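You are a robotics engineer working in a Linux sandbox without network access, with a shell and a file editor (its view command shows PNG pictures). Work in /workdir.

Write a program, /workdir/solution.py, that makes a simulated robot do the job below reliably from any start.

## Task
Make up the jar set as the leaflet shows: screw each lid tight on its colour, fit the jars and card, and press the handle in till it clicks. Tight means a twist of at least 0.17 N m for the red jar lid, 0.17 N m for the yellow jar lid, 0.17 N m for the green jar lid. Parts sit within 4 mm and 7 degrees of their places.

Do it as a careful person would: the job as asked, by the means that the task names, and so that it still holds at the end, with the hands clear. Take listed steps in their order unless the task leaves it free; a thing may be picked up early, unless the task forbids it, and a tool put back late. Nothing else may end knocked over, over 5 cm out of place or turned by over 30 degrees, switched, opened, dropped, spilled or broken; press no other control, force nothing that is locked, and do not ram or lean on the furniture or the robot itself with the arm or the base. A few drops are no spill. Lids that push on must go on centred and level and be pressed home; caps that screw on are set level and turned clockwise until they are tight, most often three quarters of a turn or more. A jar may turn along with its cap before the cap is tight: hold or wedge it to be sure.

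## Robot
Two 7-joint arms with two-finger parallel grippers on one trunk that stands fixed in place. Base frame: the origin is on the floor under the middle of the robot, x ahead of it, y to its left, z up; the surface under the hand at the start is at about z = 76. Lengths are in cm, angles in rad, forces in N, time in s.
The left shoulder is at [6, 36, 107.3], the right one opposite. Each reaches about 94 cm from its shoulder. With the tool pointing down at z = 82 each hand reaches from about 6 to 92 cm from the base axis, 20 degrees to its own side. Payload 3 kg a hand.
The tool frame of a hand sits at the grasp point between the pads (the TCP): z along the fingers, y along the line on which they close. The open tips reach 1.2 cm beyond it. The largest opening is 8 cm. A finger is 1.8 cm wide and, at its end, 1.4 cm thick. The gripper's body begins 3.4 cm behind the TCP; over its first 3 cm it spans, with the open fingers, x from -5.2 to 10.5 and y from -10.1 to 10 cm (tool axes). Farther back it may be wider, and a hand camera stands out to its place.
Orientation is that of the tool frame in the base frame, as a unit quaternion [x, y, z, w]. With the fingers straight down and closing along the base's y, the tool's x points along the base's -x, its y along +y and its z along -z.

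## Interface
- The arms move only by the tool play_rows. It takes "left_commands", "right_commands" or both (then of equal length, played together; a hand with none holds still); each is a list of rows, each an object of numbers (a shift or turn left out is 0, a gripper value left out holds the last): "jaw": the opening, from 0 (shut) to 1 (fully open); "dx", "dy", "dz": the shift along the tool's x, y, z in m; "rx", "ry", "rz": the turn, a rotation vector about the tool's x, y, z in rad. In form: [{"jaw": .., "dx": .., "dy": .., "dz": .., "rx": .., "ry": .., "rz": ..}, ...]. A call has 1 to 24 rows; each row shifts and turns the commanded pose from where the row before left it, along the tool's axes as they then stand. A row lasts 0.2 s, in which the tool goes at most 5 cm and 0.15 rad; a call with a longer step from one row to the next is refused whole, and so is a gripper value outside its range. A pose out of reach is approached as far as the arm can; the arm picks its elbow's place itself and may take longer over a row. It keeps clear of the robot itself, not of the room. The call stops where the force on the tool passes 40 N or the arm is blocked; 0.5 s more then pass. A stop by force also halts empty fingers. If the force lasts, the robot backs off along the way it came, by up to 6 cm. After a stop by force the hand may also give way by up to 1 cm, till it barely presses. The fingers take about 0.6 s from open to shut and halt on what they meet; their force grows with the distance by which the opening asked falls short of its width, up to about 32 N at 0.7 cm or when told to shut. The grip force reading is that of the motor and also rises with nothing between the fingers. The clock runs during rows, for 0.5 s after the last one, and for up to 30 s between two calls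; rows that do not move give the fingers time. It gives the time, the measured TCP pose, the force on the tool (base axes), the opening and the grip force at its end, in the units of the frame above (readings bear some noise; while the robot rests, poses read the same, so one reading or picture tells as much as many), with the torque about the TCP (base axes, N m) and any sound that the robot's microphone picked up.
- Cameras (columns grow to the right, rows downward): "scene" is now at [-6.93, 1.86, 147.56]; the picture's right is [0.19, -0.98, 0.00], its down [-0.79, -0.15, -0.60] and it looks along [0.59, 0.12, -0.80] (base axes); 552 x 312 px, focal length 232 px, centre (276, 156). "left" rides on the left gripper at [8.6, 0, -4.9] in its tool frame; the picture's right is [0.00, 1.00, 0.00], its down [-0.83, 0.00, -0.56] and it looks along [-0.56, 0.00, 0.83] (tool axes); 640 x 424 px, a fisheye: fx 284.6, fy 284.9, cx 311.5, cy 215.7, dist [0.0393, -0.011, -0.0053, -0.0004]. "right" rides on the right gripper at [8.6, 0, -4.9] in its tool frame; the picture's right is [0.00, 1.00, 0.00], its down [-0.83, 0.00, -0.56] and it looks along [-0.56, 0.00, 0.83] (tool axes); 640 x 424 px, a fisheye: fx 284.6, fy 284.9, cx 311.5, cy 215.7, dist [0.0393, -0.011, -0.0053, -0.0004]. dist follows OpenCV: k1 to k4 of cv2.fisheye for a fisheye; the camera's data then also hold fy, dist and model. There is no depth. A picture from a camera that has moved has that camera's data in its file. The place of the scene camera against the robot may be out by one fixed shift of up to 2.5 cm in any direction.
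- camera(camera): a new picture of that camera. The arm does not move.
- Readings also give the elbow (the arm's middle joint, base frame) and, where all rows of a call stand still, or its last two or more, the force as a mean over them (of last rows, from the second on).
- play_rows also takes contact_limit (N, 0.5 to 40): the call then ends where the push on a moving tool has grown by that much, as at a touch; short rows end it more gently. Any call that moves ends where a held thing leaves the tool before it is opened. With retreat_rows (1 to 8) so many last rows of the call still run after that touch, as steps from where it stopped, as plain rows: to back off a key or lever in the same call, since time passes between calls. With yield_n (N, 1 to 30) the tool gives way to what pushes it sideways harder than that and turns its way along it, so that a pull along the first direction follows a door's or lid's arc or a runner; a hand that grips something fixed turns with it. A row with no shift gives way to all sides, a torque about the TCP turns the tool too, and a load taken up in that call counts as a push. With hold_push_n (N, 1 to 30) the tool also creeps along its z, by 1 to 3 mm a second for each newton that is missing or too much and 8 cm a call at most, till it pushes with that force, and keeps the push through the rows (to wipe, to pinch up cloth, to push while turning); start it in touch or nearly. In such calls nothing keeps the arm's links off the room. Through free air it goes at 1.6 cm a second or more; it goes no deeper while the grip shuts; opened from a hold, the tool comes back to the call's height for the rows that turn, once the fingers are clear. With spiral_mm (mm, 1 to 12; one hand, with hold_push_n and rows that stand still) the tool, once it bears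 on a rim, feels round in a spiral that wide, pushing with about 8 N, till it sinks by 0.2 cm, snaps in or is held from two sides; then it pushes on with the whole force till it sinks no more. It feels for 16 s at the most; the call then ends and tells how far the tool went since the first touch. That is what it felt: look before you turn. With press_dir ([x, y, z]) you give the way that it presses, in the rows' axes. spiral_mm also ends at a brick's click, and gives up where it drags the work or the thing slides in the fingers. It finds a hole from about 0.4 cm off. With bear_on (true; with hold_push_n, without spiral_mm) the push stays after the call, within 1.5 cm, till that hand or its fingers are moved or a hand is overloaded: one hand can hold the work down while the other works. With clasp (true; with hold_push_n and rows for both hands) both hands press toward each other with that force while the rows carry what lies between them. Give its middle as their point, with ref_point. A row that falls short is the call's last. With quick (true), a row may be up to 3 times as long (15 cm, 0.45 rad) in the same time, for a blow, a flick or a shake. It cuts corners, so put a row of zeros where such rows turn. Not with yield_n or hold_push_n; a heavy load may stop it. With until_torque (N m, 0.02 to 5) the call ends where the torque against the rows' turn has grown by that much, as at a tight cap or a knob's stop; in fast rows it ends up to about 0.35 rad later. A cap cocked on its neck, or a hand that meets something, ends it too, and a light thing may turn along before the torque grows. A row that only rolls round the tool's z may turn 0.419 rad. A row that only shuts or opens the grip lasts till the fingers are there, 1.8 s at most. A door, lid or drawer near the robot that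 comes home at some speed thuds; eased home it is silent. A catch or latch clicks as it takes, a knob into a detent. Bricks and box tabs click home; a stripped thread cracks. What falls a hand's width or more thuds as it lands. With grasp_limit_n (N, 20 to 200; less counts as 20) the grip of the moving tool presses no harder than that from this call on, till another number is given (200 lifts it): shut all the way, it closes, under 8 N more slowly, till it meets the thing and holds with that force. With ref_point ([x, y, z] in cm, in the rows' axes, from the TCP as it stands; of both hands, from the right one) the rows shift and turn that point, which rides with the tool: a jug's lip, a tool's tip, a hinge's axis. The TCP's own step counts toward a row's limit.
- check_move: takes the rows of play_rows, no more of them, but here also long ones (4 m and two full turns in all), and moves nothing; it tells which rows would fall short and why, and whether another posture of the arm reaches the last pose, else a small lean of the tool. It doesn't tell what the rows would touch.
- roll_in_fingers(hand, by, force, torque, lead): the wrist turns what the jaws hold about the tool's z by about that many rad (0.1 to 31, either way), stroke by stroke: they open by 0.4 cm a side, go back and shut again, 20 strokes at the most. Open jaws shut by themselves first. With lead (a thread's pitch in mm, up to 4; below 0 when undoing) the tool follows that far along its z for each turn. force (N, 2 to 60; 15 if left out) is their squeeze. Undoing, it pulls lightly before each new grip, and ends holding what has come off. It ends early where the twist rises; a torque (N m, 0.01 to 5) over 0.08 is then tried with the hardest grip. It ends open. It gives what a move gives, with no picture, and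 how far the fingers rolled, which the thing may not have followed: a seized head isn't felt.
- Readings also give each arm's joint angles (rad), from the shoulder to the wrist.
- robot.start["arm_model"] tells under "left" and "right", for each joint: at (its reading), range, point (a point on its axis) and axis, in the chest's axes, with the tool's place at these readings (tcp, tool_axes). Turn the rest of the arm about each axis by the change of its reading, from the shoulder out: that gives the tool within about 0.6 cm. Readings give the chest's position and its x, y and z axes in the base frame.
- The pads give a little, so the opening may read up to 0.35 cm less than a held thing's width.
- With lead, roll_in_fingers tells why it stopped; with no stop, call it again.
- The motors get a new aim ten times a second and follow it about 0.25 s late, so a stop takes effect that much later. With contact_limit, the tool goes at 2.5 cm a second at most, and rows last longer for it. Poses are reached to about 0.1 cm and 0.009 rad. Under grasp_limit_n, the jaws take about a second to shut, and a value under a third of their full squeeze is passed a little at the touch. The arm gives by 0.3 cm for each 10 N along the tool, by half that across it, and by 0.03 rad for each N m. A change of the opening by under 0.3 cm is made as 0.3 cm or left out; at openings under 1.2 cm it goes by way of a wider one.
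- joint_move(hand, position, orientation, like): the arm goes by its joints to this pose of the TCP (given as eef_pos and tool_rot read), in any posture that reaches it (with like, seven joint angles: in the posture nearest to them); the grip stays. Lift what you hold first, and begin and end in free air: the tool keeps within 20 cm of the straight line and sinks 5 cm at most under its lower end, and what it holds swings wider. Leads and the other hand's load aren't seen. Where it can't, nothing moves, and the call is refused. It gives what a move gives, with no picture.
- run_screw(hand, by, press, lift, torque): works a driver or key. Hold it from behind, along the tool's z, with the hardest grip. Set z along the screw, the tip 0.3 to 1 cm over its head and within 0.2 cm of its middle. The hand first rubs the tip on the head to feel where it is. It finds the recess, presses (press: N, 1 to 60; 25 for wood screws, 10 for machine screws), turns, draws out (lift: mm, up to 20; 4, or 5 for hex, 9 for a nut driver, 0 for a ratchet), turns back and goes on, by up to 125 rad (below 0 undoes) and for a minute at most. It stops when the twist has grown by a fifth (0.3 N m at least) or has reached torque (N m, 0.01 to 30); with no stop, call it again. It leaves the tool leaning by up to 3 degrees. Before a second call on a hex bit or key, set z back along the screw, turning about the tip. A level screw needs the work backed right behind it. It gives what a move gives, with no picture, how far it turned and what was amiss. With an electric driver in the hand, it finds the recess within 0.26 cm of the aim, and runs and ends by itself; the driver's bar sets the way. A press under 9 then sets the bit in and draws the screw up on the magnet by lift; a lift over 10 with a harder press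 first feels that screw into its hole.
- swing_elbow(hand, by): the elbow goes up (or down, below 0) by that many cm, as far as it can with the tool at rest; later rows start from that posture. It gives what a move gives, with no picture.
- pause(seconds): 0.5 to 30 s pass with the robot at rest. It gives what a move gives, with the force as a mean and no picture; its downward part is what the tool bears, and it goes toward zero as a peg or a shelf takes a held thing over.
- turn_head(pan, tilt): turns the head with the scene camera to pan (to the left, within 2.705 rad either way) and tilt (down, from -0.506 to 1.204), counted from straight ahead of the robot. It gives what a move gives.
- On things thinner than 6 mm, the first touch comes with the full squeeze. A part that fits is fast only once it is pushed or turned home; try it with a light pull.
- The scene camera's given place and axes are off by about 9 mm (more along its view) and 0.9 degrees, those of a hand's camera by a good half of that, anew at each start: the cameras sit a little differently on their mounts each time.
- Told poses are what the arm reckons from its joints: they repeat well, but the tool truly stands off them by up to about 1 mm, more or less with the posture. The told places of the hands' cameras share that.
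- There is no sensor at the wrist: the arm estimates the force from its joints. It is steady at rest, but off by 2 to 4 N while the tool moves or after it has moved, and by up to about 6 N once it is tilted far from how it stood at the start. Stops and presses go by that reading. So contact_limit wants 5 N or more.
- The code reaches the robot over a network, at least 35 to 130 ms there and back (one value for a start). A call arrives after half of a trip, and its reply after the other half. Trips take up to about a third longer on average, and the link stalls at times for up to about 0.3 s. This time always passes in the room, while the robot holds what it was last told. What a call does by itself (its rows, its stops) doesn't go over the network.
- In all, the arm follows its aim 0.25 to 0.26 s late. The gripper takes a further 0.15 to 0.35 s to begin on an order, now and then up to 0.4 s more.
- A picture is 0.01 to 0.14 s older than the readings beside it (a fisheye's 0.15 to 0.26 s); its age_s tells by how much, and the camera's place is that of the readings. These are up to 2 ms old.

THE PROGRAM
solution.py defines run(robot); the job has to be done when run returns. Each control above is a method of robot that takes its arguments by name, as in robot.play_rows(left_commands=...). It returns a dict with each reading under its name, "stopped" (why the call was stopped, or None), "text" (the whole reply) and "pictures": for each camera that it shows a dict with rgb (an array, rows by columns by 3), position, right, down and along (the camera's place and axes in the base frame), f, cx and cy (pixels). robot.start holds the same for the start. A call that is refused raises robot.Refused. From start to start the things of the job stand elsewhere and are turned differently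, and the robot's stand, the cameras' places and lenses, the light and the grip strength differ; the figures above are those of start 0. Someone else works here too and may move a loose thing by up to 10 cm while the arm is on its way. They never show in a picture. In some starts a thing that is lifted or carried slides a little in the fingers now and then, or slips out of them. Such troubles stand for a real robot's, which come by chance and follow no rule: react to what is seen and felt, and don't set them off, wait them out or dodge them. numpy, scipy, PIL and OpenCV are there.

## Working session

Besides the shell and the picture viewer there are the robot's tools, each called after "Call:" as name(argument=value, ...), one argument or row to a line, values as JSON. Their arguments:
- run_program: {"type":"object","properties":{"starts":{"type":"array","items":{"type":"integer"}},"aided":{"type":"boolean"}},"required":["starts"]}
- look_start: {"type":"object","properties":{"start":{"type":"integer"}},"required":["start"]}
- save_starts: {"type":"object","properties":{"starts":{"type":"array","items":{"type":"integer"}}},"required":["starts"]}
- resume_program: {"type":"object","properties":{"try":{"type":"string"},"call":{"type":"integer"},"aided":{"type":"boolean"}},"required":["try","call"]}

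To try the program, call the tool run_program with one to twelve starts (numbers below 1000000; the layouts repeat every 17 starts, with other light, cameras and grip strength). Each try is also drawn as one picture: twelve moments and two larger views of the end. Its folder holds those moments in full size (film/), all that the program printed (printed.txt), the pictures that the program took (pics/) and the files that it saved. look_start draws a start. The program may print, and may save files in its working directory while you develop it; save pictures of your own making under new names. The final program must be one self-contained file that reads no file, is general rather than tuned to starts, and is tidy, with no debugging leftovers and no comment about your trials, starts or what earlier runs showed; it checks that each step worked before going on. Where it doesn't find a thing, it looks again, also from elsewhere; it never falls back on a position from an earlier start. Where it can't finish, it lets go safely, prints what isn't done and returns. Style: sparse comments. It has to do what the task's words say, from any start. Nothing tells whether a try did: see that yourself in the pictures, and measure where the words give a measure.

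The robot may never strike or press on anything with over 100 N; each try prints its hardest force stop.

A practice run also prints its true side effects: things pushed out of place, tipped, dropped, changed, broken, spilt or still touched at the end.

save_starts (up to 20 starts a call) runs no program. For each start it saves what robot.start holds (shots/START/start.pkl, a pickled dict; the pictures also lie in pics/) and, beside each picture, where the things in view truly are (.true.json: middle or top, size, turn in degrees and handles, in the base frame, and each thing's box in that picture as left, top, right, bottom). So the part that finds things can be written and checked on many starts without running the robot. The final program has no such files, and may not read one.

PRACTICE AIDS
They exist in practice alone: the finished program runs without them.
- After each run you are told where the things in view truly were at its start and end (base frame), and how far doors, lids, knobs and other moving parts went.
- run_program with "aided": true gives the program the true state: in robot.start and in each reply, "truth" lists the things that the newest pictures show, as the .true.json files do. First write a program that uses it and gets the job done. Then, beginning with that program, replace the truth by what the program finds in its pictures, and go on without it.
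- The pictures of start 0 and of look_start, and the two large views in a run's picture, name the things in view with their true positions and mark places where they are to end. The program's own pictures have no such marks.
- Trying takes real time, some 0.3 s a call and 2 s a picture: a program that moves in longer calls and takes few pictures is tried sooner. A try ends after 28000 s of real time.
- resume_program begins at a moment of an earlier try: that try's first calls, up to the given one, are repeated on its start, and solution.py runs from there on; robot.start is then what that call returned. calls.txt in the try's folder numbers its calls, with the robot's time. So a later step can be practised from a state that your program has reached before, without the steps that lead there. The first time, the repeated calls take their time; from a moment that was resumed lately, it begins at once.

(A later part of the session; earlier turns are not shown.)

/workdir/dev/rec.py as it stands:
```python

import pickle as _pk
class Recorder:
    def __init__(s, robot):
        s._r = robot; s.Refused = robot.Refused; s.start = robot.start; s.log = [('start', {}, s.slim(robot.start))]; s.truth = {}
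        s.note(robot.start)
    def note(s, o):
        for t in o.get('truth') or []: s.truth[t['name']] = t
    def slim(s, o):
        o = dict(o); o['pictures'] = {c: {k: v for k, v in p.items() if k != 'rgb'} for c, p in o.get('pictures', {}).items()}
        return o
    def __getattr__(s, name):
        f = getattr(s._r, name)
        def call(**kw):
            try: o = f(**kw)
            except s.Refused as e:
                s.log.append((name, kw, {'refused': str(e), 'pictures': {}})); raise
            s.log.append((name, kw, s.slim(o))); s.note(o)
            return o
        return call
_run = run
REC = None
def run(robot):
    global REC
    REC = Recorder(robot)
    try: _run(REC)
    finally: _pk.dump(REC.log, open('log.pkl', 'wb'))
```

```bash
cd /workdir && cat src/g_job.py
```

```text
# ---------------------------------------------------------------- the job

LID_PUSH, TWIST_NOISE, FIRM_EXCESS = 12, 0.18, 0.9
CARD_HOPS = ((0, 0), (0.27, 0), (-0.27, 0), (0, 0.15), (0, -0.15), (0.55, 0), (-0.55, 0))
OVERHANG, RUB_LAG = 2.8, np.array([0.18, 0.18, 0.05])
TRIES = 12


class Job(Cell):
    """The steps of the leaflet."""

    # ------------------------------------------------------------ the carrier

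    def courses(self, name, carrier):
        """The poses that a part goes through at the carrier, for each way round that it may go in."""
        part = PARTS[name]
        if name == 'card':
            steps = [shift(z=0.7) @ spin('x', 10) @ shift(z=z) for z in (1.5, -0.7, 8)]
            return carrier @ part.seat @ np.array([steps])
        if name.endswith('lid'):
            steps = [shift(z=2.2) @ spin('z', 45), *(spin('z', angle) for angle in (45, 22, 0, -22, -45))]
            return carrier @ part.seat @ attitudes(360, 180)[:, None] @ np.array(steps)
        return carrier @ part.seat @ part.turns[:, None] @ np.array([shift(z=3.2), np.eye(4)])

    def spared(self, name):
        """Lids and card go in closer to the set than its rough outline allows."""
        return ['carrier'] if name == 'card' or name.endswith('lid') else []

    def suits(self, name, carrier, most):
        """Whether the carrier would stand firm there, with the part in reach of its seat."""
        if tilt_of(carrier) > 3 or not self.on_board(carrier, grid((-PITCH, PITCH), (0,), (0,)), 2):
            return False
        before = self.where['carrier']
        self.note('carrier', carrier)
        ways = self.ways(name, self.courses(name, carrier), self.spared(name))
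        self.note('carrier', before)
        return bool(ways) and ways[0][0] < most

    def slides(self):
        """The free ways along which the carrier can be slid to a place on the board, shortest first."""
        now, others = self.where['carrier'], self.obstacles('carrier')
        level = flat(*now[:2, 3], BOARD_TOP, yaw_of(now))
        steps = grid(np.arange(-18, 19, 3), np.arange(-36, 37, 4), np.radians(np.arange(-150, 151, 25)))
        for step in steps[np.argsort(np.linalg.norm(steps * (1, 1, 12), axis=1))]:
            slide = slid(level, np.zeros(3), *step)
            if self.on_board(slide[-1], grid((-10, 10), (-5, 5), (0,))):
                room = CARRIER.bulk.gap(slide, others)
                if room[-1] > 2 and room.min() > min(room[0], 1) - 0.01:
                    yield slide[::3]

    def bring_carrier(self, name):
        """Slide the carrier to the nearest place that suits the part, if it doesn't stand at one."""
        for most in (4.5, 9):
            if self.suits(name, self.where['carrier'], most):
                return
            for slide in self.slides():
                if self.suits(name, slide[-1], most - 1.5) and self.drag(slide):
                    return
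        raise Trouble(f'no place for the carrier suits the {name}')

    def drag(self, slide):
        """Move the carrier through the poses, by a wall of its own or by a jar in it."""
        now = self.where['carrier']
        jars = [inside for name, inside in self.riders.items()
                if name.endswith('jar') and not (name == 'yellow jar' and 'card' in self.riders)]
        grips = [Grip(moved(jar, (0, 0, 5)), 5.05, 7.0, heading, cost=abs(jar[0, 3]) / 6)
                 for jar in jars for heading in (0, 180)] or WALL_GRIPS
        paths = np.array([np.array([now, *slide]) @ grip.pose for grip in grips])
        cost, arm, number = self.easiest(paths, grips[0].opening, self.obstacles('carrier'), [g.cost for g in grips])
        if cost > 7:
            return False
        print('   drag %.1f' % grips[number].pose[0, 3], arm.name, slide[-1][:2, 3] - now[:2, 3], round(yaw_of(slide[-1]) - yaw_of(now)))  #D
        self.grasp(arm, 'carrier', grips[number])
        self.move(arm, *(shift(z=0 if jars else 0.6) @ slide @ inv(arm.held)), step=1, turn=0.06)
        if not jars:
            self.lower(arm, slide[-1])
        self.release(arm, 1.6, 7)
        self.note('carrier', slide[-1])
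        self.inspect(arm, arm.pose)
        return True

    def inspect(self, arm, tool, sides=1):
        """Look at the set from beside the tool's pose, where hand and load hide little of it; gives the pictures."""
        carrier = self.where['carrier']
        turn = spin('z', wrap(yaw_of(carrier) - yaw_of(tool @ DOWN), 180))
        lifted = shift(*tool[:2, 3], max(tool[2, 3] + 7, 94)) @ turn @ shift(*-tool[:3, 3]) @ tool
        aside = (13 if arm.load == 'handle' else 9) * carrier[:3, 1]
        poses = np.array([arm.within_reach(shift(*side * aside) @ lifted) for side in (-1, 1)])
        cost = np.minimum(arm.strain(poses), 9) + self.cramp(poses, OPEN, self.obstacles(arm.load))
        cost += apart(poses, arm.pose) / 9 - np.abs((inv(carrier) @ poses)[:, 1, 3])
        views = [self.look_from(arm, pose) for pose in poses[np.argsort(cost)[:sides]]]
        there = self.confirm('carrier', views)
        if there:
            self.refit_riders(views)
        elif there is False or arm.load != 'handle':
            self.search('carrier')
        return views

    # ------------------------------------------------------------ fallen parts

    def stand_up(self, name):
        """Set a fallen thing upright on a free place; one that lies awkwardly is first laid down more handily."""
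        grips, places = PARTS[name].righting, self.free_places(name)
        awkward = not any(way[0] < 9 for way in self.ways(name, places[:, None], grips=grips)[:1])
        if awkward:
            places = self.halfway_places(name)
            if not self.ways(name, places[:, None], grips=grips):
                self.dislodge(name)
        arm, number = self.take(name, places[:, None], grips=grips)
        self.set_down(arm, places[number])
        if awkward:
            raise Trouble('it had fallen over', name)

    def halfway_places(self, name):
        """The free places from which a lying thing could most easily be stood up."""
        part = PARTS[name]
        places = self.free_places(name, part.halfway)
        grips = np.array([grip.pose for grip in part.righting if tilt_of(grip.pose @ DOWN) < 60])
        tools = places[:, None, None] @ part.turns[:, None] @ grips
        cost = np.minimum(*(arm.strain(tools) for arm in self.arms))
        cost += self.cramp(tools, part.righting[0].opening, self.obstacles(name))
        return places[np.argsort(cost.min((1, 2)))[:30]]

    def pulls(self, name):
        """Short slides on the board, those first that lead away from other things and towards the robot."""
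        shape, others = PARTS[name].shape, self.obstacles(name)
        pulls = [slid(self.where[name], shape.middle, *step[:2], 0) for step in ring(4.5, 0, 12)[1:]]
        return sorted((pull for pull in pulls if self.on_board(pull[-1], shape.middle[None], 1)),
                      key=lambda pull: 0.2 * pull[-1, 0, 3] - min(shape.bulk.gap(pull[-1], others)[0], 3))

    def draw(self, name, slides, point, opening):
        """Draw a thing, with the fingertips on this point of it, along the first of the slides that is free."""
        others, tips = self.obstacles(name), shift(*point) @ shift(z=1.2) @ attitudes(360, 30) @ DOWN
        for slide in slides:
            room = PARTS[name].shape.bulk.gap(slide, others)
            if room.min() > min(room[0], 0.5) - 0.1:
                paths = slide @ inv(self.where[name]) @ tips[:, None]
                cost, arm, number = self.easiest(shift(z=1) @ paths, opening, others)
                if cost < 7:
                    print('   slide', arm.name, '%.1f' % cost, slide[-1][:2, 3] - self.where[name][:2, 3])  #D
                    self.rub(arm, name, paths[number, ::3], opening)
                    self.where[name] = slide[-1]
                    return
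        raise Trouble('there is no room to slide it')

    def dislodge(self, name):
        """Draw a thing out from where the fingers can't get round it."""
        pose, shape = self.where[name], PARTS[name].shape
        middle = moved(pose, (11.05, 0, 11) if name == 'handle' else shape.middle)
        self.draw(name, self.pulls(name), (*middle[:2], moved(pose, shape.edges[:, 0])[:, 2].max()), 0)
        raise Trouble('it was hemmed in', name)

    def raise_card(self):
        """A card is only taken by its faces: slide its foot over the board's front edge and tip it up there."""
        for _ in range(10):
            card = inv(self.board) @ self.where['card']
            level = abs(card[2, 1]) > 0.99 and card[2, 3] < 0.5
            print('   card at %.2f %.1f' % (card[0, 3] + BOARD_HALF[0], np.degrees(math.atan2(card[1, 2], card[0, 2]))), level)  #D
            overhang = -BOARD_HALF[0] - card[0, 3]
            if 2.2 < overhang < 4 and abs(card[1, 2]) < 0.2 and card[0, 2] > 0.8 and not level:
                return self.lever_card(self.board @ shift(-BOARD_HALF[0], card[1, 3] + card[1, 2] * overhang), overhang)
            self.slide_card(level)
            views = self.search('card')
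            self.board = fit(BOARD, self.board, views, reach=0.15, turn=0.2).pose
        raise Trouble('it does not slide to the edge')

    def slide_card(self, level):
        """Slide the card towards the edge, foot first, or else away from whatever is next to it."""
        card, others = self.where['card'], self.obstacles('card')
        middle, turn = moved(card, CARD.middle), -math.atan2(*(inv(self.board) @ card)[1::-1, 2])
        line = CARD_HEIGHT / 2 - OVERHANG - BOARD_HALF[0] + 4 * (abs(turn) > 1.6)
        brinks = moved(self.board, grid([line], np.arange(-27, 33, 1.5), [0]))
        brinks = np.insert(brinks, 0, brinks[0] + self.board[:3, 1] * ((middle - brinks[0]) @ self.board[:3, 1]), 0)
        brinks = brinks[hand(OPEN).gap([flat(*brink, 90) @ shift(z=1) @ DOWN for brink in brinks], others) > 1]
        steps = [np.append(way[:2], np.clip(turn, -1.6, 1.6)) for way in sorted(brinks - middle, key=np.linalg.norm)]
        slides = [slid(card, CARD.middle, *step + np.clip(step, -RUB_LAG, RUB_LAG)) for step in steps if level]
        downhill = card[:3, 1] * np.sign(card[2, 1]) * (1, 1, 0)
        self.draw('card', slides + self.pulls('card'), middle + downhill + (0, 0, 0.1), 2.6 * level)

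    def lever_card(self, edge, overhang):
        """Push the foot of the card in along the cloth, until the card stands against the side of the board."""
        corners = [shift(x - 0.9, 0, z + 0.4) for x, z in ((-overhang - 0.7, 0), (-1.0, 0.04), (-0.2, 0.1))]
        paths = edge @ np.array(corners) @ attitudes(360, 180)[:, None] @ DOWN
        cost, arm, number = self.easiest(shift(z=1) @ paths, 0, self.obstacles('card'))
        if cost > 9:
            raise Trouble('there is no room to lever it up')
        path = self.touch_down(arm, 'card', paths[number], 0)
        self.move(arm, *path, step=0.2)
        print('   lever', (inv(edge) @ arm.pose)[:3, 3], (inv(edge) @ path[-1])[:3, 3], arm.link.reading[arm.name + '_contact_force'])  #D
        self.move(arm, shift(*-0.6 * edge[:3, 0]) @ arm.aim, step=0.06)
        self.move(arm, shift(z=6) @ arm.aim, step=1)
        arm.rest()
        self.where['card'] = edge @ flat(-0.15, 0, -0.9, -90) @ spin('x', -3)

    def nudge_card(self):
        """Push a card that rides on an end wall of its slot to the middle."""
        seat = self.seat('card')
        card = inv(seat) @ self.where['card']
        side = np.sign(card[0, 3])
        touch = shift(*moved(card, (3.9 * side, -0.6, 2.6))) @ spin('x', 10) @ shift(z=1.2)
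        steps = np.array([shift(x * side, 0, z) for x, z in ((0.6, 3.5), (0.6, 0), (-abs(card[0, 3]) - 0.15, 0))])
        paths = seat @ steps @ touch @ attitudes(360, 180)[:, None] @ DOWN
        cost, arm, number = self.easiest(paths, 0, self.obstacles('carrier', 'card'))
        if cost > 12:
            raise Trouble('it sits askew, out of reach')
        above, beside, home = paths[number]
        self.travel(arm, above, 0)
        if not self.move(arm, beside, step=0.5, contact_limit=6):
            self.move(arm, home, beside, step=0.2)
        self.move(arm, above, step=1)
        self.verify(arm, 'card', seat)

    # ------------------------------------------------------------ the steps

    def pick(self, name):
        """Get a part into a hand that can fit it; gives the arm and the number of the part's course."""
        for arm in self.arms:
            if arm.load == name:
                tools = self.courses(name, self.where['carrier']) @ inv(arm.held)
                others = self.obstacles(name, *self.spared(name))
                cost = (arm.strain(tools) + self.cramp(tools, arm.grip.width + 0.8, others)).max(1)
                if cost.min() < 12 and arm.grip in PARTS[name].grips:
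                    return arm, cost.argmin()
                self.stow(arm)
        if tilt_of(self.where[name]) > 35:
            self.raise_card() if name == 'card' else self.stand_up(name)
        elif name.endswith('lid') and not self.ways(name, self.where[name][None, None]):
            self.dislodge(name)
        self.bring_carrier(name)
        if name == 'handle':
            # Once held, the handle hides the sockets.
            courses = self.courses(name, self.where['carrier'])
            for _, arm, grip, _, number in self.ways(name, courses)[:1]:
                self.inspect(arm, shift(z=-3) @ courses[number, 1] @ grip.pose, 2)
        arm, number = self.take(name, self.courses(name, self.where['carrier']), self.spared(name))
        if name == 'handle':
            self.bring_inboard(arm)
        return arm, number

    def bring_inboard(self, arm):
        """The holder stands by the table's edge: carry the handle in over the board before lifting it high."""
        inward = -self.board[:3, 1] * np.sign((inv(self.board) @ arm.aim)[1, 3])
        way = np.array([shift(*inward * far) @ shift(z=3) @ arm.aim for far in range(0, 15)])
        body = hand(arm.width) + HANDLE.bulk.at(arm.held)
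        free = (body.gap(way, self.obstacles('handle', 'holder')) > 1) & (arm.strain(way) < 6)
        self.move(arm, way[0], way[np.cumprod(free[1:]).sum()], step=1.5)

    def fetch(self, name):
        """Bring a part above its seat; gives the arm and the part's course."""
        arm, number = self.pick(name)
        course = self.courses(name, np.eye(4))[number]
        for attempt in range(3):
            before = self.where['carrier']
            views = self.inspect(arm, before @ course[0] @ inv(arm.held))
            carrier = self.where['carrier']
            self.check_load(arm, views[0])
            self.travel(arm, carrier @ course[0] @ inv(arm.held))
            views.append(arm.look(self.board))
            self.check_load(arm, views[-1])
            if self.confirm('carrier', views[-1:], wide=False) is not False or attempt and apart(before, carrier) < 0.3:
                self.note('carrier', carrier)
                self.confirm('carrier', views, wide=False)
                return arm, self.where['carrier'] @ course
        raise Trouble('the carrier is not where it was seen')

    def verify(self, arm, name, pose):
        """Make sure that a part which was let go at this pose sits in its seat."""
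        self.where[name] = pose
        views = self.inspect(arm, shift(z=-5) @ arm.pose)
        if name == 'card':
            fits = self.seat_matches(name, views)
            found = self.accept(name, views, fits[:1], fits[1:])
        else:
            found = self.confirm(name, views, STANDING)
        if not found:
            self.search(name)
        if not self.in_seat(name):
            raise Trouble('it does not sit in its place')

    def fit_jar(self, name):
        if self.in_seat(name):
            return
        arm, course = self.fetch(name)
        if not self.feel_in(arm, course[1], 3.2, 0.5, HOPS[:5]):
            raise Trouble('it does not go into its pocket')
        self.release(arm, 1.6, 5)
        self.verify(arm, name, course[1])

    def screw_lid(self, name):
        jar = name.replace('lid', 'jar')
        if self.in_seat(name, 0.8):
            arm, number = self.take(name, self.courses(name, self.where['carrier']), self.spared(name))
            heading = yaw_of(self.courses(name, self.where['carrier'])[number, 0])
        else:
            arm, course = self.fetch(name)
            heading = yaw_of(course[0])
            if not self.feel_in(arm, flat(*moved(self.where[jar], (0, 0, LID_ON)), heading), 1.2, 0.35):
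                raise Trouble('it does not sit down on the neck')
        arm.load, neck, axis = None, self.where[jar][2, 3], (arm.pose @ arm.held)[:2, 3]
        for total in range(0, 1080, 90):
            self.where[name] = flat(*axis, neck + max(LID_ON - THREAD * total / 360, LID_TIGHT), heading)
            if total or abs(wrap(yaw_of(arm.pose @ arm.held) - heading)) > 10:
                arm.jaws(6)
                arm.rest()
                self.move(arm, self.where[name] @ arm.grip.pose)
                self.shut(arm, name, arm.grip.width)
            if self.stroke(arm, name, shift(*axis)):
                self.release(arm, 1.1, 6)
                return self.verify(arm, name, flat(*axis, neck + LID_TIGHT))
        raise Trouble('it does not get tight', name)

    def stroke(self, arm, name, axis):
        """Turn a gripped lid by up to a quarter; tells whether it is tight.

        A push holds the carrier still, so that the twist can rise well clear of the reading's noise.
        What it exceeds the usual reading by, beyond that noise, is summed over the last steps.
        """
        start, angle, press, rise, excess = arm.aim, 0, 0.4, 0.0, 0.0

        def tool(angle, press):
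            return axis @ flat(0, 0, -press - THREAD * angle / 360, -angle) @ inv(axis) @ start
        self.move(arm, tool(0, press), step=0.2)
        while excess < FIRM_EXCESS and angle < (105 if excess else 88):
            angle += 2.5 if excess else 7 if rise > 0.1 else 11
            press = np.clip(press + (LID_PUSH - arm.push) / 50, 0.15, 0.9)
            if self.move(arm, tool(angle, press), turn=0.09):
                raise Trouble('the hand met something', name)
            rise = arm.torque - np.median(arm.twists[-45:])
            excess = max(excess + rise - TWIST_NOISE, 0)
            arm.twists.append(arm.torque)
            screwlog(self, arm, name, angle)  #D
        if excess < FIRM_EXCESS:
            self.move(arm, tool(angle, 0), step=0.25)
            return False
        # Without the push, the jar turns back with its lid to the middle of its play.
        self.move(arm, tool(angle - 1, 0), tool(angle - 4.5, 0), step=0.25, turn=0.02)
        return True

    def feel_rim(self, arm, rim):
        """The camera has the card edge-on, so how low it hangs in the fingers is felt on the rim of its slot."""
        self.move(arm, rim @ shift(z=1) @ inv(arm.held), step=1)
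        arm.rest()
        sag = self.lower(arm, rim, 0.4)
        print('   sag %.2f' % sag)  #D
        arm.held = arm.held @ shift(z=-max(sag, -0.05))
        self.move(arm, rim @ shift(z=0.8) @ inv(arm.held), step=1)

    def fit_card(self, name):
        if self.in_seat(name):
            return
        if self.in_seat(name, 1.4, 1.6, 25):
            return self.nudge_card()
        arm, course = self.fetch(name)
        self.feel_rim(arm, course[1] @ shift(0, -0.35, SLOT_DEPTH))
        if not self.feel_in(arm, course[1], 2.2, 0.72, CARD_HOPS):
            self.stow(arm)
            raise Trouble('it does not go into its slot')
        self.release(arm, 0.6, 7)
        self.verify(arm, name, self.seat(name))

    def fit_handle(self, name):
        if self.in_seat(name, 1.0):
            arm, _ = self.take(name, self.where[name][None, None])
        else:
            self.link.heard = ''
            arm, course = self.fetch(name)
            if not self.feel_in(arm, course[1], 3.2, 0.9):
                raise Trouble('it does not go into its sockets')
        seat = shift(z=self.seat(name)[2, 3] - self.where[name][2, 3]) @ self.where[name]
        for force in (15, 25, 36):
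            if 'snap' not in self.link.heard:
                self.lower(arm, seat, 2.0, force)
                print('   pressed', force, '%.2f' % (inv(seat) @ arm.pose @ arm.held)[2, 3], self.link.heard)  #D
        self.release(arm, 2, 4)
        if 'snap' not in self.link.heard:
            top = seat @ shift(z=HANDLE_HEIGHT + 1.2) @ flat(0, 0, 0, yaw_of(inv(seat) @ arm.aim @ DOWN)) @ DOWN
            self.move(arm, shift(z=1.5) @ top, opening=0)
            self.move(arm, shift(z=-2.2) @ top, step=0.3, contact_limit=40)
            self.release(arm, 2, 3)
        self.verify(arm, name, seat)
        if 'snap' not in self.link.heard:
            raise Trouble('it has not clicked')

    def persist(self, step, name):
        """Try a step until it works, unless its part stays out of sight."""
        unseen = 0
        for attempt in range(TRIES):
            try:
                for needed in ('carrier', name):
                    if needed not in self.where:
                        self.search(needed)
                step(name)
                self.riders[name] = inv(self.where['carrier']) @ self.where[name]
                return True
            except Trouble as trouble:
                print(f'{name}: {trouble}')
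                self.recover(name, attempt, trouble.lost)
            unseen += 'carrier' not in self.where or name not in self.where
            if unseen > 3:
                break
        return False

    def recover(self, name, attempt, lost):
        try:
            for arm in self.arms:
                if arm.load == 'carrier':
                    arm.load, lost = None, 'carrier'
                if not arm.load and arm.pose[2, 3] < 93:
                    arm.rest()
                    self.release(arm, max(1, 3 - arm.width), 5)
                if arm.wound:
                    self.park(arm)
                if arm.load and attempt % 3 == 2:
                    self.stow(arm)
            if lost:
                self.search(lost)
        except Trouble as trouble:
            print(f'{name}: {trouble}')

    def work(self):
        steps = [(self.fit_jar, f'{colour} jar') for colour in COLOURS]
        steps += [(self.screw_lid, f'{colour} lid') for colour in COLOURS]
        steps += [(self.fit_card, 'card'), (self.fit_handle, 'handle')]
        while steps and self.persist(*steps[0]):
            steps.pop(0)
        for arm in self.arms:
            try:
                if arm.load:
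                    self.stow(arm)
                self.park(arm)
            except Trouble as trouble:
                print(f'The {arm.name} hand is not clear: {trouble}')
        print('Not done: ' + ', '.join(name for _, name in steps) if steps else 'The set is made up.')


def run(robot):
    Job(robot).work()
```

```bash
cd /workdir && cat exp.sh && cat dev/ex8.py && ./exp.sh ex8 && sed -n 415,425p runs/025_start115/calls.txt | cut -c1-200
```

```text
#!/bin/bash
cd /workdir; cat src/[a-z]_*.py dev/dbg.py dev/$1.py dev/rec.py > solution.py; python -m py_compile solution.py && wc -l solution.py


def held(job, name):
    for attempt in range(6):
        try:
            if name not in job.where: job.search(name)
            return job.pick(name)[0]
        except Trouble as t:
            print('pick:', t); job.recover(name, attempt, t.lost)
            if name not in job.where: return None

def drop(job, arm, name, rng):
    for _ in range(500):
        if name == 'card':
            p = job.board @ flat(rng.uniform(-8, 8), rng.uniform(-26, -5), rng.uniform(3, 10), rng.uniform(0, 360)) @ spin('x', 10)
        else:
            p = job.board @ flat(rng.uniform(-3, 4), rng.uniform(-26, -12), rng.uniform(1, 4), rng.uniform(-30, 30)) @ spin('x', rng.choice([-12, 12]))
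        for q in (p, p @ spin('z', 180)):
            tool = q @ inv(arm.held)
            if arm.strain(tool) < 4 and PARTS[name].shape.bulk.gap(q, job.obstacles(name))[0] > 0.7 and np.isfinite(job.cramp(tool, 6, job.obstacles(name))):
                job.travel(arm, tool)
                arm.load = None
                arm.jaws(6)
                arm.rest()
                job.move(arm, shift(z=5) @ arm.aim)
                job.search(name)
                return
    print('no drop place')

def run(robot):
    start = robot.pause(seconds=0.5)
    start['pictures'] = {c: robot.camera(camera=c)['pictures'][c] for c in ('scene', 'left', 'right')}
    robot.start = start
    job = Job(robot)
    for arm in job.arms:
        arm.plain = [0.185, -0.01, 0.093, 2.056, 0.0, 1.094, 0.274] if arm.name == 'left' else [0.15, -0.243, 0.129, 2.262, 0.035, 1.121, 0.26]
        arm.jaws(8)
    rng = np.random.default_rng(int(robot.start['left_eef_pos'][0] * 100) + SEED)
    job.riders = {f'{c} {k}': PARTS[f'{c} {k}'].seat.copy() for k in ('jar', 'lid') for c in COLOURS}
    job.survey()
    for name, step, n in TRIALS(job):
        for k in range(n):
            try:
                arm = held(job, name)
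                print('HELD', name, k, bool(arm))
                if not arm: break
                drop(job, arm, name, rng)
            except Trouble as t:
                print('drop:', t); job.recover(name, 0, name)
        print('RESULT', name, name in job.where and job.persist(step, name))
    for arm in job.arms: job.park(arm)
TRIALS = lambda job: [('card', job.fit_card, 2), ('handle', job.fit_handle, 3)]
SEED = 1
TRIES = 5
1981 solution.py
415 578.1 s play_rows
416 579.3 s play_rows
417 580.7 s play_rows
418 581.8 s pause
419 584.2 s play_rows
420 585.4 s pause
421 585.5 s camera
422 589.7 s play_rows
423 590.8 s pause
424 590.9 s check_move
425 594.6 s play_rows
```

```bash
cd /workdir && cat src/b_shapes.py
```

```text
# ---------------------------------------------------------------- shapes

class Solid:
    """A union of boxes."""

    def __init__(self, frames=(), halves=()):
        self.frames = np.reshape(frames, (-1, 4, 4))
        self.halves = np.reshape(halves, (-1, 3))

    def at(self, pose):
        return Solid(pose @ self.frames, self.halves)

    def __add__(self, other):
        return Solid(np.concatenate([self.frames, other.frames]), np.concatenate([self.halves, other.halves]))

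    def holds(self, points):
        return (np.abs(moved(inv(self.frames), points)) < self.halves[:, None]).all(-1).any(0)

    def hides(self, eye, points, grow=-0.04):
        back = inv(self.frames)
        start = moved(back, eye[None])
        way = moved(back, points) - start
        way[np.abs(way) < 1e-9] = 1e-9
        middle, span = -start / way, (self.halves[:, None] + grow) / np.abs(way)
        enter, leave = (middle - span).max(-1), (middle + span).min(-1)
        return ((enter < leave) & (enter < 1) & (leave > 0)).any(0)

    def gap(self, poses, other):
        """Clearance to the other solid, for this one at each of the poses."""
        poses = np.reshape(poses, (-1, 4, 4))
        if not len(other.halves) or not len(self.halves):
            return np.full(len(poses), np.inf)
        rel = inv(poses[:, None] @ self.frames)[:, :, None] @ other.frames
        rot, way = rel[..., :3, :3], rel[..., :3, 3]
        size = np.abs(rot)
        mine = np.abs(way) - self.halves[:, None] - np.einsum('nabij,bj->nabi', size, other.halves)
        theirs = (np.abs(np.einsum('nabij,nabi->nabj', rot, way)) - other.halves
                  - np.einsum('nabij,ai->nabj', size, self.halves))
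        return np.maximum(mine.max(-1), theirs.max(-1)).min((1, 2))


def boxes(*extents):
    ends = np.reshape(extents, (-1, 3, 2))
    return Solid([shift(*middle) for middle in ends.mean(-1)], np.abs(ends[..., 1] - ends[..., 0]) / 2)


def walls(x, y, outer, inner, top):
    (a, b), (c, d) = np.divide(outer, 2), np.divide(inner, 2)
    return boxes((x - a, x + a, y - b, y - d, 0, top), (x - a, x + a, y + d, y + b, 0, top),
                 (x - a, x - c, y - b, y + b, 0, top), (x + c, x + a, y - b, y + b, 0, top))


def pieces(a, b, length):
    points = np.linspace(a, b, max(1, round(math.dist(a, b) / length)) + 1)
    return list(zip(points[:-1], points[1:]))


def box_edges(solid, length):
    """The creases of a union of axis-aligned boxes, cut into short pieces."""
    found = {}
    for pose, half in zip(solid.frames, solid.halves):
        for axis in range(3):
            along, u, v = np.roll(np.eye(3), -axis, 0)
            around = np.array([u + v, u - v, v - u, -u - v])
            for corner in around * half + pose[:3, 3]:
                line = corner + np.arange(0.05 - half[axis], half[axis], 0.1)[:, None] * along
                crease = sum(solid.holds(line + 0.02 * way) for way in around) % 2
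                for start, end in np.flatnonzero(np.diff(crease, prepend=0, append=0)).reshape(-1, 2):
                    if end - start > 6:
                        for a, b in pieces(line[start], line[end - 1], length):
                            found[tuple(np.round(a + b, 1))] = a, b
    return np.array(list(found.values()))


def ring(radius, z, count):
    angle = np.linspace(0, 2 * np.pi, count + 1)
    return np.stack([radius * np.cos(angle), radius * np.sin(angle), np.full_like(angle, z)], 1)


def grid(xs, ys, zs):
    return np.array(list(itertools.product(xs, ys, zs)), float)


class Shape:
    """A kind of thing: its bulk, the edges to fit and the colours to look for.

    Each probe is (points, colour, weight, facing). An edge with a facing is only seen from that
    side; labelled edges run anticlockwise round a pale patch.
    """

    def __init__(self, bulk, edges, probes=(), solid=Solid(), facing=None, labelled=False):
        self.bulk, self.edges, self.probes, self.solid = bulk, edges, probes, solid
        self.facing = np.zeros((len(edges), 3)) if facing is None else np.array(facing)
        self.labelled = np.broadcast_to(labelled, len(edges))
        self.middle = bulk.frames[0, :3, 3]

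    def bearing(self, riders):
        """This shape together with others, which are (shape, pose) pairs. The most central probes come first."""
        load = sum((shape.bulk.at(pose) for shape, pose in riders), Solid())
        parts = [(self, np.eye(4)), *riders]
        probes = [(moved(pose, points), colour, weight * (0.6 if shape is self else 0.6 / len(riders)), None)
                  for shape, pose in sorted(parts[::-1], key=lambda part: math.hypot(*part[1][:2, 3]) > 1)
                  for points, colour, weight, facing in shape.probes if facing is None]
        edges = np.concatenate([moved(pose, shape.edges) for shape, pose in parts])
        facing = np.concatenate([turned(pose, shape.facing) for shape, pose in parts])
        labelled = np.concatenate([shape.labelled for shape, _ in parts])
        return Shape(self.bulk + load, edges, probes, self.solid + load, facing, labelled)


PITCH, FLOOR, WALL_TOP = 6.55, 0.8, 3.0
SLOT_Y, SLOT_DEPTH, SOCKET_X = -4.43, 1.2, 11.0
JAR_HALF, JAR_HEIGHT, LABEL_MIDDLE = 2.55, 7.3, 4.065
LID_RADIUS, LID_HEIGHT = 2.5, 1.6
CARD_HEIGHT, HANDLE_HEIGHT, GROOVE_FLOOR = 4.6, 12.8, 0.5


def carrier_shape():
    solid = boxes((-12.2, 12.2, -3.275, 3.275, 0, FLOOR)) + walls(0, SLOT_Y, (7.15, 1.35), (6.45, 0.55), 2.0)
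    for x in (-PITCH, 0, PITCH):
        solid += walls(x, 0, (6.55, 6.55), (5.46, 5.46), WALL_TOP)
    for x in (-SOCKET_X, SOCKET_X):
        solid += walls(x, 0, (2.15, 3.2), (1.3, 2.15), WALL_TOP)
    body = np.vstack([grid(np.linspace(-9.4, 9.4, 7), (-2.9, 2.9), (2.6,)),
                      grid((-11.8, 11.8), (-2.8, 0, 2.8), (0.4,)), grid((-11.7, 11.7), (-1.2, 1.2), (2.6,))])
    slot = grid((-3, -1, 1, 3), (-4.7,), (1.6,))
    beside = np.vstack([slot * (1, -1, 1), grid((-8, -5.5, 5.5, 8), (-5, 5), (1.6,)),
                        grid((-13.5, 13.5), (-2, 2), (1,))])
    bulk = boxes((-9.83, 9.83, -3.28, 3.28, 0, WALL_TOP), (-12.2, 12.2, -3.28, 3.28, 0, FLOOR),
                 (-12.1, 12.1, -1.6, 1.6, 0, WALL_TOP), (-3.6, 3.6, -5.1, 0, 0, 2.0))
    return Shape(bulk, box_edges(solid, 2.2), [(body, 'wood', 0.8, None), (slot, 'wood', 0.2, None),
                                               (beside, 'wood', -0.3, None)], solid)


def jar_shape(colour):
    outline = np.array([(-1, -1), (1, -1), (1, 1), (-1, 1), (-1, -1)]) * (1.32, 1.125) + (0, LABEL_MIDDLE)
    outline = np.insert(outline, 1, -2.6, 1)
    label = np.array([piece for a, b in zip(outline, outline[1:]) for piece in pieces(a, b, 0.8)])
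    sweets = np.vstack([grid((-1.6, 1.6), (-1.6, 1.6), (1.2, 2.0, 5.2)), ring(1.2, 6.3, 8)[1:]])
    edges, facing, probes = [], [], [(sweets, colour, 0.6, None)]
    for quarter in range(4):
        side = spin('z', 90 * quarter)
        edges.append(moved(side, label))
        facing += [-side[:3, 1]] * len(label)
        paper = grid((-1, 0, 1), (-2.6,), (3.25, 4.05, 4.85))
        border = np.vstack([grid((-1, 0, 1), (-JAR_HALF,), (2.5, 5.55)), grid((-1.7, 1.7), (-JAR_HALF,), (3.4, 4.6))])
        probes += [(moved(side, paper), 'pale', 0.6, -side[:3, 1]), (moved(side, border), 'pale', -0.5, -side[:3, 1])]
    bulk = boxes((-JAR_HALF, JAR_HALF, -JAR_HALF, JAR_HALF, 0, JAR_HEIGHT))
    return Shape(bulk, np.concatenate(edges), probes, facing=facing, labelled=True)


def lid_shape(colour):
    edges, facing = [], []
    for z, up in ((LID_HEIGHT, 1), (0, -1)):
        rim = ring(LID_RADIUS, z, 24)
        edges += list(zip(rim, rim[1:]))
        facing += [(0, 0, 0) if up > 0 else ((a + b) * (1, 1, 0) / 5) for a, b in zip(rim, rim[1:])]
    body = np.vstack([ring(2.2, 1.35, 12)[1:], ring(2.2, 0.3, 8)[1:], ring(0.8, 0.8, 3)[1:]])
    beside = np.vstack([ring(3.2, 1.6, 12)[1:], ring(1.5, 5.5, 6)[1:]])
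    return Shape(boxes((-LID_RADIUS, LID_RADIUS, -LID_RADIUS, LID_RADIUS, 0, LID_HEIGHT)), np.array(edges),
                 [(body, colour, 1.0, None), (beside, colour, -0.6, None)], facing=facing)


def plain_shape(solid, length, probes=()):
    return Shape(solid, box_edges(solid, length), probes, solid)


def card_shape():
    """The card has the same whale on both faces."""
    solid = boxes((-3, 3, -0.1, 0.1, 0, CARD_HEIGHT))
    tail, back, body, paper = (np.insert(points, 1, -0.1, 1) for points in (
        [(-0.45, 1.52), (-0.88, 1.82), (-1.2, 2.35), (-1.7, 2.87)],
        [(-0.9, 2.7), (-0.3, 2.98), (0.35, 3.06), (0.98, 2.94), (1.4, 2.62), (1.54, 2.1)],
        [(-0.6, 2.0), (-0.6, 2.5), (0, 2.3), (0, 2.75), (0.6, 2.7), (1.2, 2.3), (-1.1, 2.55), (-1.45, 2.95)],
        [(-1.5, 1.5), (-2.1, 2.2), (-0.5, 3.6), (1.6, 3.3), (2.1, 2.2), (1.7, 1.3), (0.3, 0.9)]))
    rim, whale = box_edges(solid, 0.8), np.array([*zip(tail, tail[1:]), *zip(back, back[1:])])
    edges, facing, probes = [rim], [(0, 0, 0)] * len(rim), []
    for side in (np.eye(4), spin('z', 180)):
        edges.append(moved(side, whale))
        facing += [-side[:3, 1]] * len(whale)
        probes += [(moved(side, points), colour, weight, -side[:3, 1])
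                   for points, colour, weight in ((body, 'blue', 0.7), (paper, 'blue', -0.6), (paper, 'pale', 0.3))]
    return Shape(solid, np.concatenate(edges), probes, solid, facing, np.any(facing, 1))


def handle_shape():
    solid = boxes((-11.45, 11.45, -0.9, 0.9, 11.4, HANDLE_HEIGHT),
                  (-11.45, -10.65, -0.9, 0.9, 0, 12), (10.65, 11.45, -0.9, 0.9, 0, 12))
    wood = np.vstack([grid(np.linspace(-11, 11, 9), (-0.5, 0.5), (12.1,)),
                      grid((-11.05, 11.05), (-0.5, 0.5), (3, 6, 9))])
    beside = np.vstack([grid((-8, -4, 0, 4, 8), (0,), (9, 15.2)), grid((-13.5, -8.6, 8.6, 13.5), (0,), (7,))])
    return plain_shape(solid, 1.1, [(wood, 'dark wood', 1.0, None), (beside, 'dark wood', -0.25, None)])


def stand_shape(length, width, groove, height, content=Solid()):
    """A wooden strip with a groove along it."""
    x, y = length / 2, width / 2
    solid = boxes((-x, x, -y, y, 0, GROOVE_FLOOR),
                  (-x, x, -y, -groove / 2, 0, height), (-x, x, groove / 2, y, 0, height))
    wood = grid(np.linspace(0.4 - x, x - 0.4, 6), (0.4 - y, y - 0.4), (0.3, height - 0.3))
    beside = np.vstack([grid((-x - 1, x + 1), (-1, 1), (height,)), grid((-x / 2, x / 2), (-y - 1, y + 1), (height,))])
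    shape = plain_shape(solid, 2.0, [(wood, 'wood', 1.0, None), (beside, 'wood', -0.5, None)])
    shape.solid += content.at(shift(z=GROOVE_FLOOR))
    return shape


BOARD = plain_shape(boxes((-14.5, 14.5, -37, 37, -0.9, 0)), 3.0)
CARD, HANDLE = card_shape(), handle_shape()
BLOCK, HOLDER = stand_shape(8, 4, 0.4, 1.7, CARD.solid), stand_shape(25, 5, 2.1, 2.1, HANDLE.solid)
CARRIER = carrier_shape()
JARS = {colour: jar_shape(colour) for colour in COLOURS}
LIDS = {colour: lid_shape(colour) for colour in COLOURS}

PALM = boxes((-2.2, 2.2, -10.3, 10.3, -12, -3.4), (-3.2, 3.2, -4, 4, -12, -7), (-5.3, 0, -1.7, 1.7, -8.5, -4.2),
             (-4.6, 4.6, -9.5, 4.6, -28, -11))
CAMERA = boxes((7, 10.9, -1.3, 1.3, -8.6, -4.6), (2, 8, -0.6, 0.6, -10, -6.6))


def fingers(width):
    parts = [(0.9, 0, 1.4, -0.6, 1.2), (1.0, 0.4, 1.95, -1.4, -0.6), (1.1, 0.8, 2.6, -3.4, -1.4)]
    return boxes(*[(-x, x, side * (width / 2 + a), side * (width / 2 + b), top, tip)
                   for x, a, b, top, tip in parts for side in (-1, 1)])


def hand(width):
    return PALM + CAMERA + fingers(width)


def pads(width):
    """The outline of the dark finger pads, as the hand's camera sees it."""
    outline = np.array([((0.9, 0.15, 0.83), (0.9, 0.85, 0.83)), ((0.9, 0.92, 0.8), (0.9, 0.92, 0.15)),
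                        ((0.9, 0.92, 0.15), (0.9, 0.92, -0.5)), ((0.8, 0.83, -0.67), (-0.8, 0.83, -0.67)),
                        ((-0.9, 0.75, -0.67), (-0.9, 0.15, -0.67))]) + (0, width / 2, 0)
    dark = np.vstack([grid((0.9,), (0.1, 0.45, 0.8), (-0.5, 0.1, 0.7)), grid((-0.7, 0.1), (0.1, 0.6), (-0.65,))])
    metal = np.vstack([grid((0.9,), (1.15,), (-0.5, -0.1, 0.3, 0.7)), grid((-0.6, 0.3), (1.2,), (-1.1,)),
                       [(0.9, 1.6, -1.2)]])
    probes = [((points + (0, width / 2, 0)) * (1, side, 1), 'pale', weight, None)
              for points, weight in ((dark, -1), (metal, 1)) for side in (-1, 1)]
    return Shape(fingers(width), np.concatenate([outline, outline[:, ::-1] * (1, -1, 1)]), probes, labelled=True)
```

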